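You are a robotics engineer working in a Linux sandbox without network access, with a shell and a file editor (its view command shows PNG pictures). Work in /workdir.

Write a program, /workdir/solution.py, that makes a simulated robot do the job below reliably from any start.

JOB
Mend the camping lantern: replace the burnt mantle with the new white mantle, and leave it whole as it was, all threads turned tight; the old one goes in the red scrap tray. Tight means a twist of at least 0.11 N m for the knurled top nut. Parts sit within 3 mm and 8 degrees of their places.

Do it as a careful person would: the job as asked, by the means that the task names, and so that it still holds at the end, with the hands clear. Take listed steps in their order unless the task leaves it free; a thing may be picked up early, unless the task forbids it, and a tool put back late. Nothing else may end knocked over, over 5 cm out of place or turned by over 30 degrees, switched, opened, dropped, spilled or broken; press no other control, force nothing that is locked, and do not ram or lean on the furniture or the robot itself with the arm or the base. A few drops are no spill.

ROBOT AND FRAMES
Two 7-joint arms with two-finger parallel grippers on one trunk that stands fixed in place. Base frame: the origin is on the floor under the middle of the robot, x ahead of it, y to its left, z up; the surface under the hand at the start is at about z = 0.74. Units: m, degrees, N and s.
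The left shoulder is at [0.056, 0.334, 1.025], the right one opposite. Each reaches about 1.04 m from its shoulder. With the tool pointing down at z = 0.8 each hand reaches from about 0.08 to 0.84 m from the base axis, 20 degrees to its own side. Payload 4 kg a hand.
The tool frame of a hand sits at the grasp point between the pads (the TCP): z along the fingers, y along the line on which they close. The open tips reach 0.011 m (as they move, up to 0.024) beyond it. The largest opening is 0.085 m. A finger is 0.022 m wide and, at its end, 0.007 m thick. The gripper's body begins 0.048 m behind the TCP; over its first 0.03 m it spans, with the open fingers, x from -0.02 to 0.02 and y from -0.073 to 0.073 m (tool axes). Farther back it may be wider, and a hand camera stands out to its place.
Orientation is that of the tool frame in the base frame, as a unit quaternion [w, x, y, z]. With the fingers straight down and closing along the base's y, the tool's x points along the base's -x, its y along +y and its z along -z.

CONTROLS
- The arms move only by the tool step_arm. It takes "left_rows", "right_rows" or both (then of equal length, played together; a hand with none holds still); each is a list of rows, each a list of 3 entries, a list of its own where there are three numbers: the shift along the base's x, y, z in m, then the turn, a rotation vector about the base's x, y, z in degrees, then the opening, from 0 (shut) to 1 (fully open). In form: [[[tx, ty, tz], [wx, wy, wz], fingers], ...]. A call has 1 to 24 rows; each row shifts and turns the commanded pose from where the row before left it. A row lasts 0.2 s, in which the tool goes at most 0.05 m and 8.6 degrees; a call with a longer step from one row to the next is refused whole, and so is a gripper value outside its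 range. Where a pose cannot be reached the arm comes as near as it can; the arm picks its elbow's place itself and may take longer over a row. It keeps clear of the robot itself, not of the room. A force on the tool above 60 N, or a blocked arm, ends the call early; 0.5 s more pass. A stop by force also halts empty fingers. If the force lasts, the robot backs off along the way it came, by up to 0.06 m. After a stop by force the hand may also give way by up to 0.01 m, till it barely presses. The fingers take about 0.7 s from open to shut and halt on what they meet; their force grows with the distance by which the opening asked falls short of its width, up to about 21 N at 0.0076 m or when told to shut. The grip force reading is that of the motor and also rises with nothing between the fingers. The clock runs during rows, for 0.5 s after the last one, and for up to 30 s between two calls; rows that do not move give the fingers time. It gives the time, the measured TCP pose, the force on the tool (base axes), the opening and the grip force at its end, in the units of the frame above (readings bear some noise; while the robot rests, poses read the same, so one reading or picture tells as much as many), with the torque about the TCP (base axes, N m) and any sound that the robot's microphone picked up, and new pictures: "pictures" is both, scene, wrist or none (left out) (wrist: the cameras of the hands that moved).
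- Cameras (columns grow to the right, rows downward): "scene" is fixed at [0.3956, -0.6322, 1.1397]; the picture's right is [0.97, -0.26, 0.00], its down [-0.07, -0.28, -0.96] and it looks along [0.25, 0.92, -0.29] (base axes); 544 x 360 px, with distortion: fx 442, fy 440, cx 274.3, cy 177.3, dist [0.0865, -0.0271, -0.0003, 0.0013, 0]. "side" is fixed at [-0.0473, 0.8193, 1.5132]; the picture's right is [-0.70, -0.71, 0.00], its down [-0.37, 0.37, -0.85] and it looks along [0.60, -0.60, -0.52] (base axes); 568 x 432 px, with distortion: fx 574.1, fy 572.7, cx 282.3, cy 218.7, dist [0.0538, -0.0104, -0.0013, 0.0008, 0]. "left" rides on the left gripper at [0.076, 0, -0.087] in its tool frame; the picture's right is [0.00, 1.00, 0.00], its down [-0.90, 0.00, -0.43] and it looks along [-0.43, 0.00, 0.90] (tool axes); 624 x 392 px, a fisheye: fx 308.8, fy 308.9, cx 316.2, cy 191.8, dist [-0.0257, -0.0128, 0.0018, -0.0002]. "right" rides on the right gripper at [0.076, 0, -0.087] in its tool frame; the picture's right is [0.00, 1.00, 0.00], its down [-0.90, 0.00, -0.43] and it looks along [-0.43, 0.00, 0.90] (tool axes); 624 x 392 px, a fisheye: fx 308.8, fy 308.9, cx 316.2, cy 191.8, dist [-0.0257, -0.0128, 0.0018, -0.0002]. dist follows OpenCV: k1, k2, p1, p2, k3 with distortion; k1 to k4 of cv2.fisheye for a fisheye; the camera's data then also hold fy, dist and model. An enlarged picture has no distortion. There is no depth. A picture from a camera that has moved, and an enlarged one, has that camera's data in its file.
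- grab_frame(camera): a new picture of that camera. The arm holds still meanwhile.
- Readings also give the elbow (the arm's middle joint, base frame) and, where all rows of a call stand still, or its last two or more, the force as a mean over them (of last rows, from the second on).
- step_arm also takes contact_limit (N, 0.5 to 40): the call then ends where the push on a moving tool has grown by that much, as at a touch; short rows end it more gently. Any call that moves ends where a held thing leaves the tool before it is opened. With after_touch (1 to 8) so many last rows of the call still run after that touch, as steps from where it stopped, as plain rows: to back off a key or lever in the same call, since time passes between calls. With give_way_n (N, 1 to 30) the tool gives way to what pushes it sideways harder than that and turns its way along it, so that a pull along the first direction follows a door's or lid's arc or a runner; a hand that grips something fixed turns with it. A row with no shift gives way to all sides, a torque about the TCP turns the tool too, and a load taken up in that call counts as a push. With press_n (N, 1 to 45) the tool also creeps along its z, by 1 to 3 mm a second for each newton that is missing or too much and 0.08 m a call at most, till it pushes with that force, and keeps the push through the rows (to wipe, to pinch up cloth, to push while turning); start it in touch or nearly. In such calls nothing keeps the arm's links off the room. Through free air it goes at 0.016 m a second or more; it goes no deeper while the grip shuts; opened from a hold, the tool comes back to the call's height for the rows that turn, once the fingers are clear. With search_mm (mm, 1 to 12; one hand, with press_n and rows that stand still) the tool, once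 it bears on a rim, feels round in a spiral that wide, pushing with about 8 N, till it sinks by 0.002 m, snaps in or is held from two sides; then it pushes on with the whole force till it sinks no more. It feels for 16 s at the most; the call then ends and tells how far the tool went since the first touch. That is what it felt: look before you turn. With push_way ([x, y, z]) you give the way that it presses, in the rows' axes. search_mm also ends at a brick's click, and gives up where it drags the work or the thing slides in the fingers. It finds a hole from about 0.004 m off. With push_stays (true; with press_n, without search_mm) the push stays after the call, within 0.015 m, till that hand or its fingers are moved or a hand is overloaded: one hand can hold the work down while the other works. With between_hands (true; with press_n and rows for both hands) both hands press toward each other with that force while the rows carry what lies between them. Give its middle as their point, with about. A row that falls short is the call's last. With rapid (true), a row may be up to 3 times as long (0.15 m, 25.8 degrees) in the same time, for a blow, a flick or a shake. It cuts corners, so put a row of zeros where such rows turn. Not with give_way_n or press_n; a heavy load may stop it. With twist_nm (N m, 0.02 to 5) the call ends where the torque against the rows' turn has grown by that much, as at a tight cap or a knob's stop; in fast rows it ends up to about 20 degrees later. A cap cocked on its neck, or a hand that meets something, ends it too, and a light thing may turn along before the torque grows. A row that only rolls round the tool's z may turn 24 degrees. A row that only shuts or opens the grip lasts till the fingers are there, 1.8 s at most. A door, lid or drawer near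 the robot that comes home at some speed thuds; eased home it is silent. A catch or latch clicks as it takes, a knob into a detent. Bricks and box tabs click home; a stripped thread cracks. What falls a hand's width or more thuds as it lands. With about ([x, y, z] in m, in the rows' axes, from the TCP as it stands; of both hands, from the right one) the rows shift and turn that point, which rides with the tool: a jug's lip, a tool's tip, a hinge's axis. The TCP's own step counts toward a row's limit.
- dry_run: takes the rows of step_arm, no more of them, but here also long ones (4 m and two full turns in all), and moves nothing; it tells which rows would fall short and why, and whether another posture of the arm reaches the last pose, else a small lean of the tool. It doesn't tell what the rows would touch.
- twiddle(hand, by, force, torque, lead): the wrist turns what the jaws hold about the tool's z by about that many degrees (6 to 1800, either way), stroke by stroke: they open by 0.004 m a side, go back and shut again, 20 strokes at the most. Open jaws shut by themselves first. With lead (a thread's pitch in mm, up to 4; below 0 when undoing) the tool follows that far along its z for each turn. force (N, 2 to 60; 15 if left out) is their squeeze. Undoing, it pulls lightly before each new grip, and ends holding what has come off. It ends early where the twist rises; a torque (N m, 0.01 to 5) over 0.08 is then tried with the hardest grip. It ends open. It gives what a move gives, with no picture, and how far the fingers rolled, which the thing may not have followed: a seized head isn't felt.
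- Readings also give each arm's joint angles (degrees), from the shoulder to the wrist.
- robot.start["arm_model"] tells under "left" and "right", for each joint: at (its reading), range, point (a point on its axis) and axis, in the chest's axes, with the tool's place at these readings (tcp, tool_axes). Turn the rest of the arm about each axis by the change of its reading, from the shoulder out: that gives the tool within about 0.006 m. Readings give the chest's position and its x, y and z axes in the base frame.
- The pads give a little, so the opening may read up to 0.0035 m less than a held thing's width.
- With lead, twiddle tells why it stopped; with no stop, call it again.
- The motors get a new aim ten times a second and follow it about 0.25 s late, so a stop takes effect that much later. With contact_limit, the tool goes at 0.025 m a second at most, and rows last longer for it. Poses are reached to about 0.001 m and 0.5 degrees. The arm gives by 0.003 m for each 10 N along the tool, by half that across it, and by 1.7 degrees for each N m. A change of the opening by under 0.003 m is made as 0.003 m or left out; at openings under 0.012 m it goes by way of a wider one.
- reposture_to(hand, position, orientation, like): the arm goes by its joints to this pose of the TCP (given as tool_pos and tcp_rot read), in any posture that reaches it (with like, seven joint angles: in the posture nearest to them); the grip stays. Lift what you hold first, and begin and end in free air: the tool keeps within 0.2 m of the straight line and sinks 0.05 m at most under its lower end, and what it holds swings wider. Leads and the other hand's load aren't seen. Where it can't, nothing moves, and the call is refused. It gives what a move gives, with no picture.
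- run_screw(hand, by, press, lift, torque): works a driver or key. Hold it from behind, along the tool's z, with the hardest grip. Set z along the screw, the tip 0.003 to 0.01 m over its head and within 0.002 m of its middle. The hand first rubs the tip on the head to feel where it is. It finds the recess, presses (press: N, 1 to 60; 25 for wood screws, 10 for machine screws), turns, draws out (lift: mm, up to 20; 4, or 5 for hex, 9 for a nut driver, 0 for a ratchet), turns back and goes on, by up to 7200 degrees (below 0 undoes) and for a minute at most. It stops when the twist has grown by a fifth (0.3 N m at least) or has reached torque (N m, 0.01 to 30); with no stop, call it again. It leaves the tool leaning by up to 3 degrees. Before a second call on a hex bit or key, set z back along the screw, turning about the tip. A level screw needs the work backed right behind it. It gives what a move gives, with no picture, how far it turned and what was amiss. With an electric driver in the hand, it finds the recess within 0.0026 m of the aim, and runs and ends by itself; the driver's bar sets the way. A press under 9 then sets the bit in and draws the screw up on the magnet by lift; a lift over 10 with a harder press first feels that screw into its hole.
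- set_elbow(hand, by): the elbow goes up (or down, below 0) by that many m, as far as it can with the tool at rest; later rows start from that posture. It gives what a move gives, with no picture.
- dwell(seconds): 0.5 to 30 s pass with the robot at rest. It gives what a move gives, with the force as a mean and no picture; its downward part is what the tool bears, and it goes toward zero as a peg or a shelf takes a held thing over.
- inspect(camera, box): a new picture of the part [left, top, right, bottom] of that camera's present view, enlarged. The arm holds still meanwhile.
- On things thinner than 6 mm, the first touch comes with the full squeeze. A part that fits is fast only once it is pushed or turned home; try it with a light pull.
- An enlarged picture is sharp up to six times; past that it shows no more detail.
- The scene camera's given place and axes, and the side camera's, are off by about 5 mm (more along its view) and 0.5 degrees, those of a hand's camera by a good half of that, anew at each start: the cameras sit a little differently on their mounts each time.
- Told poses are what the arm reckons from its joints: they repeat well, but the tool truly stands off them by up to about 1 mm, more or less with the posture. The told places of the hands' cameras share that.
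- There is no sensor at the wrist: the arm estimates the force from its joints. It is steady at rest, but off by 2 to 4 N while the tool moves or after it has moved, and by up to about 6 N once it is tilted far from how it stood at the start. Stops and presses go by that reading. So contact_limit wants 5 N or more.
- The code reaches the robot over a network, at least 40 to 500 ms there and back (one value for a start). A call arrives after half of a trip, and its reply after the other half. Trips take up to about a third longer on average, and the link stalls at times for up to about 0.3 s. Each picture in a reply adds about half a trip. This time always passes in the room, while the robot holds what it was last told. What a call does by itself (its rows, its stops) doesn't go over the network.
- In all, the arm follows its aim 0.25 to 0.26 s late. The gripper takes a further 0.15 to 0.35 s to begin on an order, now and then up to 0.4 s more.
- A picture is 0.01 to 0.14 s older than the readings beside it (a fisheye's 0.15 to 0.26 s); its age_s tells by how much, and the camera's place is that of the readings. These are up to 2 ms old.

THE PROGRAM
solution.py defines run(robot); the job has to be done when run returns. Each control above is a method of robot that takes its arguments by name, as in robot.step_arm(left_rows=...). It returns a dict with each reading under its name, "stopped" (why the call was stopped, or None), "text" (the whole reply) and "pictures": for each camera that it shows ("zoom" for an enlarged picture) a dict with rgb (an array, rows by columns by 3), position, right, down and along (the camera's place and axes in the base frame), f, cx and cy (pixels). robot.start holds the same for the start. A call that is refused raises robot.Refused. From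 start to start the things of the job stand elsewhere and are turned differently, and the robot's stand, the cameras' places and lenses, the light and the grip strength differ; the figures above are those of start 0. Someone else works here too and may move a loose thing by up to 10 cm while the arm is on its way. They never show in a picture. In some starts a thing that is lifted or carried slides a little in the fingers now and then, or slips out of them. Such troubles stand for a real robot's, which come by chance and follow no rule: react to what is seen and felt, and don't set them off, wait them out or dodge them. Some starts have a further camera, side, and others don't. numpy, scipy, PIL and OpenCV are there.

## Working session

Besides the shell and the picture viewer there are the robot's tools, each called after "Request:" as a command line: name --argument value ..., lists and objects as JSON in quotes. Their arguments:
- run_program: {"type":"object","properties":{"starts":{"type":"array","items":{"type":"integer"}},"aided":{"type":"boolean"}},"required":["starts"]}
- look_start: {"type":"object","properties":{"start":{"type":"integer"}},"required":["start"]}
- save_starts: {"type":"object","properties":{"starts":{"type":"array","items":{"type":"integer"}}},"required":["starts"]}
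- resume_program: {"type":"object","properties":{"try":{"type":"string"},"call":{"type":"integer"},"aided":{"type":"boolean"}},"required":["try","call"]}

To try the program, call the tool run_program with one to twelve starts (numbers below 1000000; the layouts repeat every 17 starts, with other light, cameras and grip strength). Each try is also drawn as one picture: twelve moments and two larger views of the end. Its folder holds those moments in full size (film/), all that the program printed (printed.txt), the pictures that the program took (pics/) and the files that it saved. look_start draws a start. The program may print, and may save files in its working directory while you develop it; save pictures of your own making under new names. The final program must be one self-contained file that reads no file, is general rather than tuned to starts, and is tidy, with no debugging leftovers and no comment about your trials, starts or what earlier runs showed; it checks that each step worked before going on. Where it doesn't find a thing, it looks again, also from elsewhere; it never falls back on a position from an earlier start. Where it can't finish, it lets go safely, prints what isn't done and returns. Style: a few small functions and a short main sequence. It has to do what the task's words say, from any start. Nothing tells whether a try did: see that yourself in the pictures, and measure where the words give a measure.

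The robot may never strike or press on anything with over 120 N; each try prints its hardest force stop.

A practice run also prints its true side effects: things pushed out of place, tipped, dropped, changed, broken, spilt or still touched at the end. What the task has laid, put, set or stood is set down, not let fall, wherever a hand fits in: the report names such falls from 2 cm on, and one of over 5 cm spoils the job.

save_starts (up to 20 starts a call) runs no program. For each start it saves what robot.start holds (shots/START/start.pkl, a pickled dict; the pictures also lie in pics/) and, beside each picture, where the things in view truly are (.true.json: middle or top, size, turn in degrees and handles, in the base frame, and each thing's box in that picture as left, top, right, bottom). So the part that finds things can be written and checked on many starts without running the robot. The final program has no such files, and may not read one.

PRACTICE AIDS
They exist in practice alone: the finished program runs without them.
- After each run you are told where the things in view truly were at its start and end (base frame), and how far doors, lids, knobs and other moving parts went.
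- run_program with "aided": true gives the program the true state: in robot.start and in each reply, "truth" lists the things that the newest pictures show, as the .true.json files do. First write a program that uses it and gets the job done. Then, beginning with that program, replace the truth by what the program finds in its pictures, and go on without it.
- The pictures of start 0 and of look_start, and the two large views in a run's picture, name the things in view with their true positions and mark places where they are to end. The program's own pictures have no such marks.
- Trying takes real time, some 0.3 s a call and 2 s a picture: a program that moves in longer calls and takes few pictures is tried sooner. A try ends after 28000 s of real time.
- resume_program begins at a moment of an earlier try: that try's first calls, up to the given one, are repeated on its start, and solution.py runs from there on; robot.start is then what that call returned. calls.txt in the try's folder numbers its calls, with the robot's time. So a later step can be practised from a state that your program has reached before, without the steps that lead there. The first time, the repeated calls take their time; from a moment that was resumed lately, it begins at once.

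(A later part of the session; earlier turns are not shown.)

```bash
cd /workdir && cat src/z_dev.py src/e_setup.py src/e_topple.py; ls runs/015_start28; cat runs/015_start28/log.txt | cut -c1-170 | head -250
```

```text
# ---- development harness ----
import pickle as _pk, traceback as _tb, builtins as _bi
np.set_printoptions(precision=1, suppress=True, linewidth=200)
_LOG = open('log.txt', 'w'); _T = {}; _S = {'t': 0, 'n': 0}; _REC = []; _J = []
def _log(*a):
    _LOG.write('%4d %6.1f ' % (_S['n'], _S['t']) + ' '.join(str(x) for x in a) + '\n'); _LOG.flush()
def print(*a):
    _log('PRINT', *a); _bi.print('%.0f' % _S['t'], *a)
_KEY = {'lantern': 'hood', 'top nut': 'nut', 'hood': 'hood', 'heat shield': 'shield', 'globe': 'globe', 'burnt mantle': 'burnt', 'white mantle': 'white', 'lantern base': 'base', "globe's ring": 'base', 'scrap tray': 'tray'}
def _tr(name):
    for k, t in _T.items():
        if _KEY[name] in k: return t
def _ts(name):
    t = _tr(name)
    return '' if t is None else 'T(%.0f %.0f %.1f t%d y%d)' % (t['centre'][0] * 1e3, t['centre'][1] * 1e3, t['foot_top_z'][0] * 1e3, t['tilt'], t['yaw'])
class _Robot:
    def __init__(s, r): s._r = r; s.start = r.start; s.Refused = r.Refused; s._up(r.start)
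    def _up(s, r):
        _S['t'] = r.get('time', _S['t'])
        for t in r.get('truth') or []:
            if 'centre' in t: _T[t['name']] = t
    def __getattr__(s, n):
        f = getattr(s._r, n)
        def g(**k):
            _S['n'] += 1
            r = f(**k); s._up(r)
            extra = [l for l in r['text'].split('\n') if any(w in l for w in ('thud', 'crack', 'click', 'out of reach', 'fell short', 'itself'))]
            h = 'left' if 'left_rows' in k or k.get('hand') == 'left' else 'right'
            j = np.array(r.get(h + '_joint angles', [0] * 7)); rg = np.array(s.start['arm_model'][h]['range'])
            if n != 'inspect': _J.append((_S['n'], _S['t'], _S.get('ctx'), n, h, j, r[h + '_tool_pos'], r[h + '_tcp_rot'], r[h + '_ft_force'], r[h + '_grip_width'], np.sum([x[0] for x in k.get(h + '_rows', [[[0, 0, 0]]])], axis=0), r.get('stopped')))
            if n in ('step_arm', 'twiddle') and ((j < rg[:, 0] + 4) | (j > rg[:, 1] - 4)).any(): _log('  joints', h, j, np.array(r[h + '_tool_pos']) * 1e3)
            if n == 'twiddle': _log('TWIDDLE', k, np.array(r[h + '_tool_pos']) * 1e3, r[h + '_ft_force'], [l for l in r['text'].split('\n') if not l.startswith(('left_', 'right_', 'chest', 'time', 'truth'))], _ts('top nut'), _ts('lantern base'))
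            elif r.get('stopped') or extra: _log('  stop', h, np.array(r[h + '_tool_pos']) * 1e3, r[h + '_ft_force'], (r.get('stopped') or '')[:50], [e[:160] for e in extra] or '')
            return r
        return g
_scan0 = scan
def scan(view, part, guess, span):
    f, sc = _scan0(view, part, guess, span); _S['sc'] = sc; return f, sc
_lying0 = scan_lying
def scan_lying(*a):
    o = _lying0(*a); _S['sc'] = o[1]; return o
def _wrap_spot(cls):
    f0 = cls.spot
    def spot(self, view, guess, span, **k):
        _S['sc'] = 0; f = f0(self, view, guess, span, **k); t = _tr(self.name)
        e = '' if f is None or t is None else 'err %s' % ((f[:2] - t['centre'][:2]) * 1e3)
        if (f is not None or span < 0.1 or _S['sc'] > 0.35) and _S.get('ctx') != 'calibrate ':
            _log('  spot', self.name, 'span %.0f sc %.2f' % (span * 1e3, _S['sc']), None if f is None else f * 1e3, '' if f is None else 'd %s' % ((f - guess)[:2] * 1e3), e, _ts(self.name), getattr(self, 'axis', ''))
        return f
    cls.spot = spot
_wrap_spot(Part); _wrap_spot(Tray); _wrap_spot(Lantern); _wrap_spot(Stray)
_v0 = View.__init__
def _v(self, picture, tool_pos, tool_rot, gap, mount, hidden=()):
    _v0(self, picture, tool_pos, tool_rot, gap, mount, hidden)
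    _REC.append(dict(n=_S['n'], jpg=cv2.imencode('.jpg', picture['rgb'], [1, 95])[1], f=picture['f'], cx=picture['cx'], cy=picture['cy'], pos=tool_pos, quat=tool_rot.as_quat(), gap=gap, mount=mount.copy(), truth=dict(_T), ctx=_S.get('ctx')))
View.__init__ = _v
def _trace(name):
    f0 = globals()[name]
    def f(*a, **k):
        d = name + ' ' + ' '.join(x.name for x in a if isinstance(x, (Part, Tray, Lantern, Stray))); _S['ctx'] = d
        if name in _PRE: _log(d)
        r = f0(*a, **k)
        if name == 'choose_turn': _log('  turn', np.round(r.as_euler('ZYZ', degrees=True)) if abs(r.as_matrix()[2, 2]) < .999 else 'yaw %.0f' % np.degrees(bearing(r.apply([-1, 0, 0]))))
        if name == 'knob_bearing': _log('  knob %.0f' % np.degrees(wrap(r)), 'true %s' % (_tr('lantern base') and np.degrees(wrap(np.radians(_tr('lantern base')['yaw'] - 90))).round()))
        if name == 'calibrate': _log('  mount', (r[0] - a[2])[:3] * 1e3, np.degrees((r[0] - a[2])[3:]).round(2), r[1] * 1e3, _ts('hood'))
        if name == 'measure_nut': _log('  nut', NUT.foot * 1e3, _ts('top nut'))
        if name in ('note_hold', 'check_hold'): _log('  ' + name, a[0].hang * 1e3, 'w %.1f' % (a[0].width * 1e3))
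        return r
    globals()[name] = f
_PRE = ('search', 'take', 'mount', 'set_down', 'let_go', 'hold_tank', 'leave_tank', 'find_again', 'learn_camera', 'scrap', 'find_lantern', 'pinch_stray', 'shift_stray', 'roll_stray')
for _n in _PRE + ('choose_turn', 'knob_bearing', 'calibrate', 'measure_nut', 'note_hold', 'check_hold'): _trace(_n)
_run0 = run
def run(robot):
    try: _run0(_Robot(robot))
    except Exception:
        _log(_tb.format_exc()); _bi.print(_tb.format_exc()[-400:])
    _log('END', *[_KEY[n] + _ts(n) for n in _KEY if 'ring' not in n and n != 'lantern'])
    _pk.dump(_REC, open('rec.pkl', 'wb')); _pk.dump(_J, open('moves.pkl', 'wb'))

# ---- experiment: let parts fall, then take search pictures ----
_MOUNTS = {(0.65, 0.129): [0.073513, -0.00176, -0.081857, -0.344046, -0.348878, 1.544659], (0.565, 0.18): [0.075658, 0.000184, -0.08558, -0.352926, -0.348669, 1.54484], (0.568, 0.236): [0.075419, 0.000554, -0.084527, -0.345528, -0.345025, 1.541863], (0.616, 0.064): [0.07569, -0.000544, -0.082324, -0.351588, -0.355092, 1.541542], (0.605, 0.16): [0.076967, -0.001107, -0.085509, -0.351303, -0.353651, 1.541796]}
_ARM_MODEL = {'left': {'at': [-42.04, 26.02, -73.61, 82.09, 24.97, 90.03, 150.16], 'range': [[-175.0, 175.0], [-126.0, 126.0], [-175.0, 175.0], [2.0, 145.0], [-175.0, 175.0], [-117.0, 117.0], [-175.0, 175.0]], 'point': [[0.06, 0.33, -0.1284], [0.0564, 0.334, 0.0], [0.1207, 0.4005, 0.189], [0.1864, 0.4573, 0.3808], [0.3643, 0.3487, 0.3837], [0.4562, 0.2959, 0.3838], [0.4562, 0.2959, 0.2163]], 'axis': [[0.0, 0.0, -1.0], [-0.6696, 0.7427, 0.0], [0.3259, 0.2938, 0.8986], [0.4513, 0.7869, -0.4209], [0.8677, -0.4971, 0.001], [0.4971, 0.8677, 0.0014], [0.001, 0.001, -1.0]], 'slides': [False, False, False, False, False, False, False], 'tcp': [0.4564, 0.2961, 0.0743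], 'tool_axes': [[-1.0, -0.0005, -0.001], [-0.0005, 1.0, 0.001], [0.001, 0.001, -1.0]]}, 'right': {'at': [6.3, 18.8, -30.85, 77.8, 9.55, 86.0, 143.55], 'range': [[-175.0, 175.0], [-126.0, 126.0], [-175.0, 175.0], [2.0, 145.0], [-175.0, 175.0], [-117.0, 117.0], [-175.0, 175.0]], 'point': [[0.06, -0.33, -0.1284], [0.0606, -0.3353, 0.0], [0.1287, -0.3342, 0.1992], [0.1924, -0.3217, 0.3994], [0.3559, -0.193, 0.3857], [0.4408, -0.1301, 0.3783], [0.4406, -0.13, 0.2108]], 'axis': [[0.0, 0.0, 1.0], [-0.1097, 0.994, 0.0], [-0.3204, -0.0354, -0.9466], [-0.5768, 0.8, 0.1653], [-0.8022, -0.5929, 0.0704], [-0.5944, 0.8042, -0.0003], [0.0004, 0.0006, 1.0]], 'slides': [False, False, False, False, False, False, False], 'tcp': [0.4406, -0.1301, 0.0688], 'tool_axes': [[-1.0, -0.0003, 0.0004], [-0.0003, 1.0, -0.0006], [-0.0004, -0.0006, -1.0]]}}
def _foot(p): t = _tr(p.name); return np.array([*t['centre'][:2], t['foot_top_z'][0]])
def _setup(robot):
    robot._up(robot._r.grab_frame(camera='scene'))
    r = robot._r.step_arm(left_rows=[[[0,0,0],[0,0,0],1]], pictures='both'); robot._up(r)
    st = dict(robot._r.start); st.update(r); st['pictures'] = dict(r['pictures']); st['pictures']['right'] = robot._r.grab_frame(camera='right')['pictures']['right']
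    st.setdefault('arm_model', _ARM_MODEL); robot.start = st
    arm, helper = Arm(robot, 'left'), Arm(robot, 'right')
    key = min(_MOUNTS, key=lambda k: np.hypot(*(np.array(k) - _tr('lantern base')['centre'][:2])))
    arm.mount = np.array(_MOUNTS[key])
    for p in (*PARTS, BASE, TRAY): p.foot = _foot(p)
    return arm, helper
def _run0(robot):
    arm, helper = _setup(robot)
    rng = np.random.default_rng()
    for part, lean in TOPPLE:
        try:
            goal = free_spot(arm, part, 0.18) + [*rng.uniform(-.02, .02, 2), 0]
            rot = take(arm, part, goal)
            arm.travel(at_height(goal, 0.93), pointing_down(-90))
            yaw = -90 + rng.uniform(-30, 30)
            arm.move(at_height(goal, 0.93), pointing_down(yaw, 50))
            arm.move(at_height(goal, 0.88 if lean > 60 else 0.79), pointing_down(yaw, lean))
            arm.holds = None; part.foot = goal; arm.set_gap(FULL_GAP); arm.move(arm.pos - arm.rot.apply(0.05 * UP) + 0.03 * UP)
        except Mishap as m:
            _log('mishap', m); part.foot = at_height(part.foot, TABLE)
        _log('TOPPLED', part.name)
        try:
            persist(arm, helper, _first, part)
        except Failure as f:
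            _log('FAIL', f)
        robot._up(robot._r.grab_frame(camera='scene')); _bi.print(part.name, _ts(part.name))
def _first(arm, part):
    if not _S.get(part.name): _S[part.name] = 1; raise Mishap('test', part)
TOPPLE = [(WHITE, 58), (SHIELD, 105), (NUT, 100), (GLOBE, 58), (HOOD, 105)]
calls.txt
film
film.png
log.txt
moves.pkl
pics
printed.txt
rec.pkl
solution.py
   0  477.3 take white mantle
   0  477.3   turn yaw 0
   4  483.0   spot white mantle span 20 sc 0.80 [448.3  -7.7 740. ] d [ 0.3 -0.7] err [ 0.3 -0.7] T(448 -7 740.0 t0 y-131) 
   7  486.2   spot white mantle span 4 sc 0.73 [447.3  -7.4 740. ] d [-1.   0.2] err [-0.7 -0.4] T(448 -7 740.0 t0 y-131) 
  10  489.3   note_hold [ 0.1  0.3 30. ] w 24.8
  19  510.5 TOPPLED white mantle
  19  510.5 PRINT Trying again: test.
  19  510.5 leave_tank 
  26  523.5 find_again white mantle
  26  523.5 find_lantern 
  29  528.5   spot lantern base span 20 sc 0.85 [649.6 127.9 740. ] d [ 0.6 -0.1] err [ 0.6 -0.1] T(649 128 740.0 t0 y-55) 
  30  528.5   spot white mantle span 7 sc 0.21 None   T(525 -111 735.0 t90 y-25) 
  30  528.5 search white mantle
  33  533.3   spot white mantle span 110 sc 0.72 [ 522.2 -116.1  740. ] d [30. -5.] err [-2.8 -5.1] T(525 -111 735.0 t90 y-25) [0.5 0.9 0. ]
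  35  543.1   spot white mantle span 10 sc 0.71 [ 525.2 -111.1  740. ] d [3. 5.] err [ 0.2 -0.1] T(525 -111 735.0 t90 y-25) [0.5 0.9 0. ]
  35  543.1 shift_stray white mantle
  35  543.1   turn yaw 60
  35  543.1 pinch_stray white mantle
  44  565.2   stop left [ 500.4 -120.5  768.6] [0.0, 1.0, 2.1] stopped in row 14 (left hand): the force on the to 
  46  568.9 search white mantle
  50  575.9   spot white mantle span 110 sc 0.68 [ 504. -116.  740.] d [4. 4.] err [3. 4.] T(501 -120 735.0 t90 y0) [-0.1 -1.   0. ]
  52  585.5   spot white mantle span 10 sc 0.67 [ 500. -115.  740.] d [-4.  1.] err [-1.  5.] T(501 -120 735.0 t90 y0) [0. 1. 0.]
  52  585.5 roll_stray white mantle
  52  585.5 pinch_stray white mantle
  63  616.3   stop left [ 500.2 -102.3  775.2] [1.2, -1.0, 5.0] stopped in row 11 (left hand): the force on the to 
  65  619.7 search white mantle
  69  627.7   spot white mantle span 110 sc 0.82 [ 500.8 -119.5  740. ] d [ 0.8 -4.5] err [ 0.8 -1.5] T(500 -118 740.0 t0 y112) [0. 0. 1.]
  71  629.5   spot white mantle span 10 sc 0.79 [ 500.7 -118.6  740. ] d [-0.1  0.8] err [ 0.7 -0.6] T(500 -118 740.0 t0 y112) [0. 0. 1.]
  71  629.5 take heat shield
  71  629.5   turn yaw 30
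  75  637.6   spot heat shield span 20 sc 0.80 [489.2 308.5 740. ] d [0.2 0.5] err [0.2 0.5] T(489 308 740.0 t0 y-55) 
  78  640.7   spot heat shield span 4 sc 0.78 [488.9 308.5 740. ] d [-0.4  0. ] err [-0.1  0.5] T(489 308 740.0 t0 y-55) 
  80  642.8   note_hold [-0.1  0.2 16.6] w 18.0
  86  660.1   stop left [454.7 316.6 876.1] [1.8, -2.1, 2.0]  ['heard: thud']
  87  661.3 TOPPLED heat shield
  87  661.3 PRINT Trying again: test.
  87  661.3 leave_tank 
  94  676.3 find_again heat shield
  94  676.3 find_lantern 
  97  681.3   spot lantern base span 20 sc 0.86 [649.5 128.8 740. ] d [-0.1  0.9] err [0.5 0.8] T(649 128 740.0 t0 y-55) 
  98  681.3   spot heat shield span 7 sc 0.18 None   T(484 352 740.0 t180 y89) 
  98  681.3 search heat shield
 101  686.1   spot heat shield span 110 sc 0.76 [485.2 351.5 740. ] d [25.2 51.9] err [ 1.2 -0.5] T(484 352 740.0 t180 y89) [-0. -0. -1.]
 103  688.5   spot heat shield span 10 sc 0.80 [483.4 353.  740. ] d [-1.7  1.5] err [-0.6  1. ] T(484 352 740.0 t180 y89) [-0. -0. -1.]
 103  688.5 shift_stray heat shield
 103  688.5   turn yaw 45
 103  688.5 pinch_stray heat shield
 112  709.4   stop left [460.2 300.5 767.7] [0.4, 1.4, 2.3] stopped in row 14 (left hand): the force on the to 
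 114  713.0 search heat shield
 118  718.5   spot heat shield span 110 sc 0.77 [459. 301. 740.] d [-1.  1.] err [-1.  1.] T(460 300 740.0 t180 y90) [-0. -0. -1.]
 120  720.8   spot heat shield span 10 sc 0.81 [459.9 300.9 740. ] d [ 1.  -0.1] err [-0.1  0.9] T(460 300 740.0 t180 y90) [-0. -0. -1.]
 120  720.8 roll_stray heat shield
 120  720.8 pinch_stray heat shield
 129  744.3   stop left [460.2 311.4 824.3] [1.8, -1.1, 1.9] stopped in row 7 (left hand): the held thing left  
 129  744.3 PRINT Trying again: the heat shield slipped out of the fingers.
 129  744.3 leave_tank 
 135  755.7 find_again heat shield
 135  755.7 find_lantern 
 138  761.7   spot lantern base span 20 sc 0.86 [649.8 128.3 740. ] d [ 0.3 -0.5] err [0.8 0.3] T(649 128 740.0 t0 y-55) 
 139  761.7   spot heat shield span 7 sc 0.21 None   T(459 300 800.0 t180 y90) 
 139  761.7 search heat shield
 142  766.5   spot heat shield span 110 sc 0.72 [467.7 325.3 740. ] d [ 7.5 28.4] err [ 8.7 25.3] T(459 300 800.0 t180 y90) [-0. -0. -1.]
 144  769.0   spot heat shield span 10 sc 0.81 [468.1 327.  740. ] d [0.4 1.7] err [ 9.1 27. ] T(459 300 800.0 t180 y90) [-0. -0. -1.]
 144  769.0 shift_stray heat shield
 144  769.0   turn yaw 75
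 144  769.0 pinch_stray heat shield
 153  789.5   stop left [460.  300.  767.2] [-0.4, -0.4, 2.3] stopped in row 13 (left hand): the force on the to 
 155  793.0 search heat shield
 159  799.0   spot heat shield span 110 sc 0.73 [459.8 299.1 740. ] d [-0.2 -0.9] err [-0.2  0.1] T(460 299 740.0 t180 y43) [-0. -0. -1.]
 161  801.4   spot heat shield span 10 sc 0.83 [460.4 298.1 740. ] d [ 0.7 -1.1] err [ 0.4 -0.9] T(460 299 740.0 t180 y43) [-0. -0. -1.]
 161  801.4 roll_stray heat shield
 161  801.4 pinch_stray heat shield
 171  831.3   stop left [460.8 312.4 780.2] [0.9, -2.1, 3.2] stopped in row 10 (left hand): the held thing left 
 171  831.3 PRINT Trying again: the heat shield slipped out of the fingers.
 171  831.3 leave_tank 
 177  841.2 find_again heat shield
 177  841.2 find_lantern 
 180  846.6   spot lantern base span 20 sc 0.84 [649.9 128.3 740. ] d [0.1 0. ] err [0.9 0.3] T(649 128 740.0 t0 y-55) 
 181  846.6   spot heat shield span 7 sc 0.18 None   T(458 334 740.0 t0 y145) 
 181  846.6 search heat shield
 184  851.5   spot heat shield span 110 sc 0.50 [458.3 333.2 740. ] d [-2.5 35.4] err [ 0.3 -0.8] T(458 334 740.0 t0 y145) [0. 0. 1.]
 186  853.9   spot heat shield span 10 sc 0.46 [458.2 334.5 740. ] d [-0.1  1.3] err [0.2 0.5] T(458 334 740.0 t0 y145) [0. 0. 1.]
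 186  853.9 take top nut
 186  853.9   turn yaw 15
 190  860.3   spot top nut span 20 sc 0.65 [509.2 188.1 740. ] d [0.2 0.1] err [0.2 0.1] T(509 188 740.0 t0 y-82) 
 193  863.6   spot top nut span 4 sc 0.56 [509.  188.2 740. ] d [-0.1  0.1] err [0.  0.2] T(509 188 740.0 t0 y-82) 
 195  865.6   note_hold [0.1 0.2 7.8] w 21.7
 201  883.3   stop left [410.6  58.8 876.8] [2.6, -1.8, 1.7]  ['heard: thud']
 202  884.5 TOPPLED top nut
 202  884.5 PRINT Trying again: test.
 202  884.5 leave_tank 
 209  898.1 find_again top nut
 209  898.1 find_lantern 
 212  902.9   spot lantern base span 20 sc 0.86 [649.5 128.6 740. ] d [-0.5  0.3] err [0.5 0.6] T(649 128 740.0 t0 y-55) 
 213  902.9   spot top nut span 7 sc 0.09 None   T(375 1 740.0 t180 y-104) 
 213  902.9 search top nut
 216  907.7   spot top nut span 110 sc 0.76 [375.1   2.1 740. ] d [-38.5 -39.7] err [0.1 1.1] T(375 1 740.0 t180 y-104) [-0. -0. -1.]
 218  910.1   spot top nut span 10 sc 0.76 [376.9   0.7 740. ] d [ 1.8 -1.4] err [ 1.9 -0.3] T(375 1 740.0 t180 y-104) [-0. -0. -1.]
 218  910.1 shift_stray top nut
 218  910.1   turn yaw 30
 218  910.1 pinch_stray top nut
 224  923.0   stop left [377.    1.  889.2] [-0.1, 0.7, 0.4] stopped in row 7 (left hand): the held thing left  
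 224  923.0 PRINT Trying again: the top nut slipped out of the fingers.
 224  923.0 leave_tank 
 230  932.3 find_again top nut
 230  932.3 find_lantern 
 233  938.1   spot lantern base span 20 sc 0.84 [649.2 128.4 740. ] d [-0.2 -0.2] err [0.2 0.4] T(649 128 740.0 t0 y-55) 
 234  938.1   spot top nut span 7 sc 0.12 None   T(417 -29 740.0 t0 y167) 
 234  938.1 search top nut
 237  943.1   spot top nut span 110 sc 0.57 [417.9 -29.2 740. ] d [ 40.9 -30.2] err [ 0.9 -0.2] T(417 -29 740.0 t0 y167) [0. 0. 1.]
 239  945.5   spot top nut span 10 sc 0.42 [418.5 -28.3 740. ] d [0.6 0.9] err [1.5 0.7] T(417 -29 740.0 t0 y167) [0. 0. 1.]
 239  945.5 take globe
 239  945.5   turn yaw 45
 243  953.2   spot globe span 20 sc 0.75 [608.9 408.5 740. ] d [-0.1 -0.5] err [-0.1 -0.5] T(609 409 740.0 t0 y-58) 
 246  956.9   spot globe span 4 sc 0.69 [608.8 408.3 740. ] d [-0.2 -0.2] err [-0.2 -0.7] T(609 409 740.0 t0 y-58) 
 249  959.8   note_hold [ 0.1  0.5 37.8] w 53.9
 257  978.3 TOPPLED globe
 257  978.3 PRINT Trying again: test.
 257  978.3 leave_tank 
 264  991.1 find_again globe
 264  991.1 find_lantern 
 267  996.1   spot lantern base span 20 sc 0.84 [649.8 128.6 740. ] d [0.5 0.2] err [0.8 0.6] T(649 128 740.0 t0 y-55) 
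 268  996.1   spot globe span 7 sc 0.16 None   T(527 427 729.0 t90 y-169) 
 268  996.1 search globe
 271 1001.0   spot globe span 110 sc 0.86 [450.6 341.1 740. ] d [-93.3 -75.1] err [-76.4 -85.9] T(527 427 729.0 t90 y-169) [0. 0. 1.]
 273 1003.4   spot globe span 10 sc 0.43 None   T(527 427 729.0 t90 y-169) [-0.6  0.8  0. ]
 275 1005.5   spot globe span 110 sc 0.79 [454.2 338.1 740. ] d [-89.7 102. ] err [-72.8 -88.9] T(527 427 729.0 t90 y-169) [0. 0. 1.]
 277 1007.7   spot globe span 10 sc 0.46 None   T(527 427 729.0 t90 y-169) [0. 1. 0.]
 281 1009.9   spot globe span 110 sc 0.65 [595.9 172.8 740. ] d [-88.  -63.4] err [  68.9 -254.2] T(527 427 729.0 t90 y-169) [0. 0. 1.]
 283 1027.8   spot globe span 10 sc 0.12 None   T(527 427 729.0 t90 y-169) [0.7 0.7 0. ]
 286 1031.0   spot globe span 110 sc 0.89 [451.7 341.2 740. ] d [ 67.8 -75. ] err [-75.3 -85.8] T(527 427 729.0 t90 y-169) [0. 0. 1.]
 288 1041.7   spot globe span 10 sc 0.43 None   T(527 427 729.0 t90 y-169) [-0.3  1.   0. ]
 290 1043.9   spot globe span 110 sc 0.89 [451.2 341.5 740. ] d [ 67.3 105.3] err [-75.8 -85.5] T(527 427 729.0 t90 y-169) [0. 0. 1.]
 292 1046.1   spot globe span 10 sc 0.43 None   T(527 427 729.0 t90 y-169) [ 0.9 -0.5  0. ]
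 297 1059.0   spot globe span 110 sc 0.92 [453.  356.2 740. ] d [-90.9 -10. ] err [-74.  -70.8] T(527 427 729.0 t90 y-169) [0. 0. 1.]
 299 1069.5   spot globe span 10 sc 0.21 None   T(527 427 729.0 t90 y-169) [0.4 0.9 0. ]
 306 1072.3   spot globe span 110 sc 0.89 [452.8 354.7 740. ] d [ 68.9 -11.4] err [-74.2 -72.3] T(527 427 729.0 t90 y-169) [0. 0. 1.]
 308 1113.5   spot globe span 10 sc 0.24 None   T(527 427 729.0 t90 y-169) [-0.5 -0.9  0. ]
 312 1126.5   spot globe span 110 sc 0.79 [451.1 328.3 740. ] d [-92.8  42.1] err [-75.9 -98.7] T(527 427 729.0 t90 y-169) [0. 0. 1.]
 314 1128.7   spot globe span 10 sc 0.68 [442.  338.3 740. ] d [-9.2 10. ] err [-85.  -88.7] T(527 427 729.0 t90 y-169) [0. 0. 1.]
 316 1130.6   spot globe span 110 sc 0.63 [597.9 160.2 740. ] d [54. 54.] err [  70.9 -266.8] T(527 427 729.0 t90 y-169) [0. 0. 1.]
 318 1133.4   spot globe span 10 sc 0.08 None   T(527 427 729.0 t90 y-169) [0.3 1.  0. ]
 320 1136.0   spot globe span 110 sc 0.73 [528.9 426.1 740. ] d [-15. -40.] err [ 1.9 -0.9] T(527 427 729.0 t90 y-169) [ 0.3 -1.   0. ]
 322 1145.6   spot globe span 10 sc 0.57 [527.9 427.1 740. ] d [-1.  1.] err [0.9 0.1] T(527 427 729.0 t90 y-169) [ 0.3 -1.   0. ]
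 322 1145.6 shift_stray globe
 322 1145.6   turn yaw 105
 322 1145.6 pinch_stray globe
 331 1171.1   stop left [559.5 400.2 781.1] [2.4, -0.6, 1.2] stopped in row 14 (left hand): the force on the to 
 333 1174.6 search globe
 338 1185.5   spot globe span 110 sc 0.85 [452.7 340.9 740. ] d [-107.3  -59.1] err [-109.3  -60.1] T(562 401 729.0 t90 y0) [0. 0. 1.]
 340 1187.9   spot globe span 10 sc 0.48 None   T(562 401 729.0 t90 y0) [ 0.7 -0.7  0. ]
 342 1190.0   spot globe span 110 sc 0.72 [452.7 331.6 740. ] d [-107.3  111.6] err [-109.3  -69.4] T(562 401 729.0 t90 y0) [0. 0. 1.]
 344 1192.2   spot globe span 10 sc 0.55 [443.3 322.6 740. ] d [-9.4 -9. ] err [-118.7  -78.4] T(562 401 729.0 t90 y0) [0. 0. 1.]
 348 1194.4   spot globe span 110 sc 0.76 [768.7 230.7 740. ] d [68.7 10.7] err [ 206.7 -170.3] T(562 401 729.0 t90 y0) [0. 0. 1.]
 350 1211.3   spot globe span 10 sc 0.26 None   T(562 401 729.0 t90 y0) [0.4 0.9 0. ]
 353 1214.5   spot globe span 110 sc 0.86 [450.1 339.  740. ] d [ 50.1 -61. ] err [-111.9  -62. ] T(562 401 729.0 t90 y0) [0. 0. 1.]
 355 1224.4   spot globe span 10 sc 0.47 None   T(562 401 729.0 t90 y0) [ 0.7 -0.7  0. ]
 357 1226.5   spot globe span 110 sc 0.76 [453.2 330.9 740. ] d [ 53.2 110.9] err [-108.8  -70.1] T(562 401 729.0 t90 y0) [0. 0. 1.]
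 359 1228.8   spot globe span 10 sc 0.55 [443.8 322.6 740. ] d [-9.4 -8.3] err [-118.2  -78.4] T(562 401 729.0 t90 y0) [0. 0. 1.]
 364 1240.8   spot globe span 110 sc 0.92 [453.8 354.5 740. ] d [-106.2    4.5] err [-108.2  -46.5] T(562 401 729.0 t90 y0) [0. 0. 1.]
 366 1252.7   spot globe span 10 sc 0.22 None   T(562 401 729.0 t90 y0) [-0.4 -0.9  0. ]
 370 1255.6   spot globe span 110 sc 0.36 None   T(562 401 729.0 t90 y0) [ 1.  -0.3  0. ]
 373 1255.6   spot globe span 110 sc 0.93 [453.8 354.4 740. ] d [53.8  4.4] err [-108.2  -46.6] T(562 401 729.0 t90 y0) [0. 0. 1.]
 375 1298.7   spot globe span 10 sc 0.21 None   T(562 401 729.0 t90 y0) [-0.5 -0.9  0. ]
 379 1312.4   spot globe span 110 sc 0.81 [451.9 327.7 740. ] d [-108.1   57.7] err [-110.1  -73.3] T(562 401 729.0 t90 y0) [0. 0. 1.]
 381 1314.8   spot globe span 10 sc 0.64 [442.9 337.4 740. ] d [-9.   9.6] err [-119.1  -63.6] T(562 401 729.0 t90 y0) [0. 0. 1.]
 383 1316.9   spot globe span 110 sc 0.63 [599.2 157.7 740. ] d [39.2 67.7] err [  37.2 -243.3] T(562 401 729.0 t90 y0) [0. 0. 1.]
 385 1319.3   spot globe span 10 sc 0.10 None   T(562 401 729.0 t90 y0) [-0.9 -0.5  0. ]
 387 1321.8   spot globe span 110 sc 0.92 [562. 400. 740.] d [  2. -50.] err [ 0. -1.] T(562 401 729.0 t90 y0) [0. 1. 0.]
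 389 1331.2   spot globe span 10 sc 0.74 [563. 401. 740.] d [1. 1.] err [1. 0.] T(562 401 729.0 t90 y0) [-0. -1.  0.]
 389 1331.2 roll_stray globe
 389 1331.2 pinch_stray globe
 400 1361.7   stop left [563.8 413.2 777.8] [1.6, -1.9, 3.1] stopped in row 14 (left hand): the force on the to 
 402 1365.1 search globe
 406 1372.2   spot globe span 110 sc 0.87 [452.8 339.3 740. ] d [-110.2  -61.7] err [-111.2  -63.7] T(564 403 740.0 t180 y-132) [0. 0. 1.]
 408 1374.6   spot globe span 10 sc 0.44 None   T(564 403 740.0 t180 y-132) [-0.1  1.   0. ]
 410 1376.8   spot globe span 110 sc 0.76 [453.1 332.2 740. ] d [-109.9  111.2] err [-110.9  -70.8] T(564 403 740.0 t180 y-132) [0. 0. 1.]
 412 1379.0   spot globe span 10 sc 0.52 [447.1 323.1 740. ] d [-6.  -9.2] err [-116.9  -79.9] T(564 403 740.0 t180 y-132) [0. 0. 1.]
 412 1379.0 take hood
 412 1379.0   turn yaw 30
 416 1385.1   spot hood span 20 sc 0.87 [608.9 288.5 740. ] d [-0.1  0.5] err [-0.1  0.5] T(609 288 740.0 t0 y-55) 
 419 1388.5   spot hood span 4 sc 0.87 [610.  288.4 740. ] d [ 1.1 -0.1] err [1.  0.4] T(609 288 740.0 t0 y-55) 
 421 1390.3   note_hold [ 0.9  0.1 21. ] w 31.6
 425 1403.7   joints left [-11.7  66.2  14.3  34.3 -47.6 117.8 -46.6] [613.4 306.8 941.1]
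 426 1405.7   joints left [-24.2  78.3 -44.2  24.3  -7.7 117.3 -64.1] [613.3 307.7 929.6]
 426 1405.7   stop left [613.3 307.7 929.6] [3.7, -1.7, 1.9]  ['left hand out of reach, approached as far as the arm can: row 2 (row 2: joint 6 at its end (1 is at the sh
 427 1406.6   joints left [-25.3  80.6 -53.9  23.7  -0.6 117.5 -66.3] [612.5 307.7 927.1]
 427 1406.6   stop left [612.5 307.7 927.1] [3.4, -2.5, 1.1]  ['left hand out of reach, approached as far as the arm can: row 1 (row 1: joint 6 at its end (1 is at the sh
 428 1407.4   joints left [-26.3  82.5 -54.7  23.4  -2.5 117.7 -66.9] [612.4 309.6 923.1]
 428 1407.4   stop left [612.4 309.6 923.1] [3.7, -1.7, 1.0]  ['left hand out of reach, approached as far as the arm can: row 1 (row 1: joint 6 at its end (1 is at the sh
 428 1407.4 mishap the left hand did not get there: out of reach
 428 1407.4 TOPPLED hood
 428 1407.4 PRINT Trying again: test.
 428 1407.4 leave_tank 
 428 1407.4 set_down 
 429 1408.6   joints left [-26.7  81.6 -54.8  24.2  -3.1 117.4 -67.7] [611.9 309.1 932.4]
 430 1411.5   stop left [516.7 151.4 932.8] [3.8, -1.6, 2.2] stopped in row 11 (left hand): the held thing left ['heard: thud']
 430 1411.5 PRINT Trying again: the hood slipped out of the fingers.
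 430 1411.5 leave_tank 
 436 1426.6 find_again hood
 436 1426.6 find_lantern 
 439 1432.5   spot lantern base span 20 sc 0.85 [649.8 128.3 740. ] d [-0.  -0.3] err [0.8 0.3] T(649 128 740.0 t0 y-55) 
 440 1432.5   spot hood span 7 sc 0.10 None   T(346 61 734.0 t128 y45) 
 440 1432.5 search hood
 443 1436.7   spot hood span 110 sc 0.81 [619.7 131.  740. ] d [110.4  -6. ] err [273.7  70. ] T(346 61 734.0 t128 y45) [-0. -0. -1.]
 445 1439.2   spot hood span 10 sc 0.45 None   T(346 61 734.0 t128 y45) [-0. -0. -1.]
 448 1441.5   spot hood span 110 sc 0.37 None   T(346 61 734.0 t128 y45) [-0. -0. -1.]
 449 1441.5   spot hood span 110 sc 0.81 [623.9 129.8 740. ] d [-25.4  -7.1] err [277.9  68.8] T(346 61 734.0 t128 y45) [-0. -0. -1.]
 451 1445.3   spot hood span 10 sc 0.66 [632.8 123.1 740. ] d [ 8.9 -6.8] err [286.8  62.1] T(346 61 734.0 t128 y45) [-0. -0. -1.]
 451 1445.3 shift_stray hood
 451 1445.3   turn [ 45. 170.   0.]
 451 1445.3 pinch_stray hood
 455 1453.1   stop left [627.6 118.3 807. ] [-0.5, 1.2, 1.0] stopped in row 8 (left hand): the force on the too 
 455 1453.1 PRINT Trying again: the fingers did not get the hood.
 455 1453.1 leave_tank 
 461 1463.5 find_again hood
 461 1463.5 find_lantern 
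 464 1468.3   spot lantern base span 20 sc 0.85 [649.1 128.6 740. ] d [-0.7  0.4] err [0.1 0.6] T(649 128 740.0 t0 y-55) 
 465 1468.3   spot hood span 7 sc 0.10 None   T(346 61 734.0 t128 y45) 
 465 1468.3 search hood
 468 1472.1   spot hood span 110 sc 0.72 [630.5 127.  740. ] d [-2.4  3.9] err [284.5  66. ] T(346 61 734.0 t128 y45) [-0. -0. -1.]
 470 1474.4   spot hood span 10 sc 0.66 [633.5 135.1 740. ] d [3.  8.1] err [287.5  74.1] T(346 61 734.0 t128 y45) [-0. -0. -1.]
 470 1474.4 shift_stray hood
 470 1474.4   turn [ -30.  165. -180.]
 470 1474.4 pinch_stray hood
 474 1485.0   stop left [624.8 138.4 799.9] [0.8, -2.7, 0.6] stopped in row 9 (left hand): the force on the too 
 474 1485.0 PRINT Trying again: the fingers did not get the hood.
 474 1485.0 leave_tank 
 480 1495.5 find_again hood
 480 1495.5 find_lantern 
 483 1500.4   spot lantern base span 20 sc 0.85 [649. 129. 740.] d [-0.1  0.4] err [-0.  1.] T(649 128 740.0 t0 y-55) 
 484 1500.4   spot hood span 7 sc 0.10 None   T(346 61 734.0 t128 y45) 
 484 1500.4 search hood
 487 1504.0   spot hood span 110 sc 0.74 [628.6 126.6 740. ] d [-4.9 -8.6] err [282.6  65.6] T(346 61 734.0 t128 y45) [-0. -0. -1.]
 489 1506.3   spot hood span 10 sc 0.66 [633.5 119.1 740. ] d [ 4.9 -7.5] err [287.5  58.1] T(346 61 734.0 t128 y45) [-0. -0. -1.]
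 489 1506.3 shift_stray hood
 489 1506.3   turn [ 30. 155.   0.]
 489 1506.3 pinch_stray hood
 493 1515.7   stop left [627.7 115.7 779.5] [-0.9, 0.4, 2.2] stopped in row 15 (left hand): the force on the to 
 493 1515.7 PRINT Trying again: the fingers did not get the hood.
 493 1515.7 leave_tank 
 499 1525.9 find_again hood
 499 1525.9 find_lantern 
 502 1531.5   spot lantern base span 20 sc 0.85 [649.3 128.4 740. ] d [ 0.4 -0.6] err [0.3 0.4] T(649 128 740.0 t0 y-55) 
 503 1531.5   spot hood span 7 sc 0.11 None   T(346 61 734.0 t128 y45) 
 503 1531.5 search hood
 506 1535.1   spot hood span 110 sc 0.73 [630.2 125.4 740. ] d [-3.3  6.3] err [284.2  64.4] T(346 61 734.0 t128 y45) [-0. -0. -1.]
 508 1537.5   spot hood span 10 sc 0.65 [633.  133.3 740. ] d [2.8 7.8] err [287.   72.3] T(346 61 734.0 t128 y45) [-0. -0. -1.]
 508 1537.5 shift_stray hood
 508 1537.5   turn [ -15.  165. -180.]
```

```bash
cd /workdir && cat ed.py src/ed.py 2>/dev/null | head -30; grep -h "span 10 " runs/012*/log.txt runs/013*/log.txt | grep -E "spot (lantern |scrap|white)" | grep -v base | sed -E 's/.*spot (.*) span.* d \[([^]]*)\].*/\1 \2/' | awk '{n=NF; d=sqrt($(n-1)^2+$n^2); k=$1; if(d>m[k])m[k]=d; c[k]++} END{for(k in m)print k,c[k],m[k]}'; grep -h PRINT runs/012*/log.txt runs/013*/log.txt
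```

```text
A,B,C,D,Z='src/a_head.py','src/b_see.py','src/c_arm.py','src/d_job.py','src/z_dev.py'
def sub(fn, a, b):
    s=open(fn).read(); assert s.count(a)==1, (fn,s.count(a),a); open(fn,'w').write(s.replace(a,b))
def between(fn,a,b,new):
    s=open(fn).read(); i=s.index(a); j=s.index(b,i+1) if b else len(s); open(fn,'w').write(s[:i]+new+s[j:])
white 8 1.67631
  67   84.3 PRINT Trying again: the right hand did not get there: out of reach.
  83  118.9 PRINT Trying again: the right hand did not get there: out of reach.
  99  153.2 PRINT Trying again: the right hand did not get there: out of reach.
 213  512.6 PRINT Trying again: the left hand did not get there: out of reach.
 218  517.8 PRINT Trying again: the left hand did not get there: out of reach.
 223  522.9 PRINT Trying again: the left hand did not get there: out of reach.
 228  528.1 PRINT Trying again: the left hand did not get there: out of reach.
 233  533.3 PRINT Trying again: the left hand did not get there: out of reach.
 238  538.5 PRINT Trying again: the left hand did not get there: out of reach.
 243  543.7 PRINT Trying again: the left hand did not get there: out of reach.
 248  548.8 PRINT Trying again: the left hand did not get there: out of reach.
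 253  554.1 PRINT Trying again: the left hand did not get there: out of reach.
 258  559.3 PRINT Trying again: the left hand did not get there: out of reach.
 258  559.3 PRINT Not finished: the left hand did not get there: out of reach.
 364  906.6 PRINT The lantern is mended.
  57   52.1 PRINT Trying again: the hood is not seen from all sides.
 259  526.8 PRINT Trying again: the globe slid in the fingers.
 300  584.0 PRINT Trying again: the heat shield is not where it was.
 461 1027.8 PRINT Not finished: the top nut is not shown to be tight.
 249  562.8 PRINT Trying again: the hood is not where it was.
 350  864.5 PRINT The lantern is mended.
 150  388.7 PRINT Trying again: the left hand did not get there: out of reach.
 304  619.5 PRINT Trying again: the heat shield slid in the fingers.
 442  994.9 PRINT The lantern is mended.
 243  528.2 PRINT Trying again: the globe slid in the fingers.
 404  926.1 PRINT The lantern is mended.
 383  980.3 PRINT The lantern is mended.
 285  597.2 PRINT Trying again: the hood is not where it was.
 401  950.8 PRINT The lantern is mended.
 143  397.6 PRINT Trying again: the heat shield slipped out of the fingers.
 344  579.0 PRINT Not finished: the heat shield is nowhere to be seen.
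 386  924.8 PRINT The lantern is mended.
```

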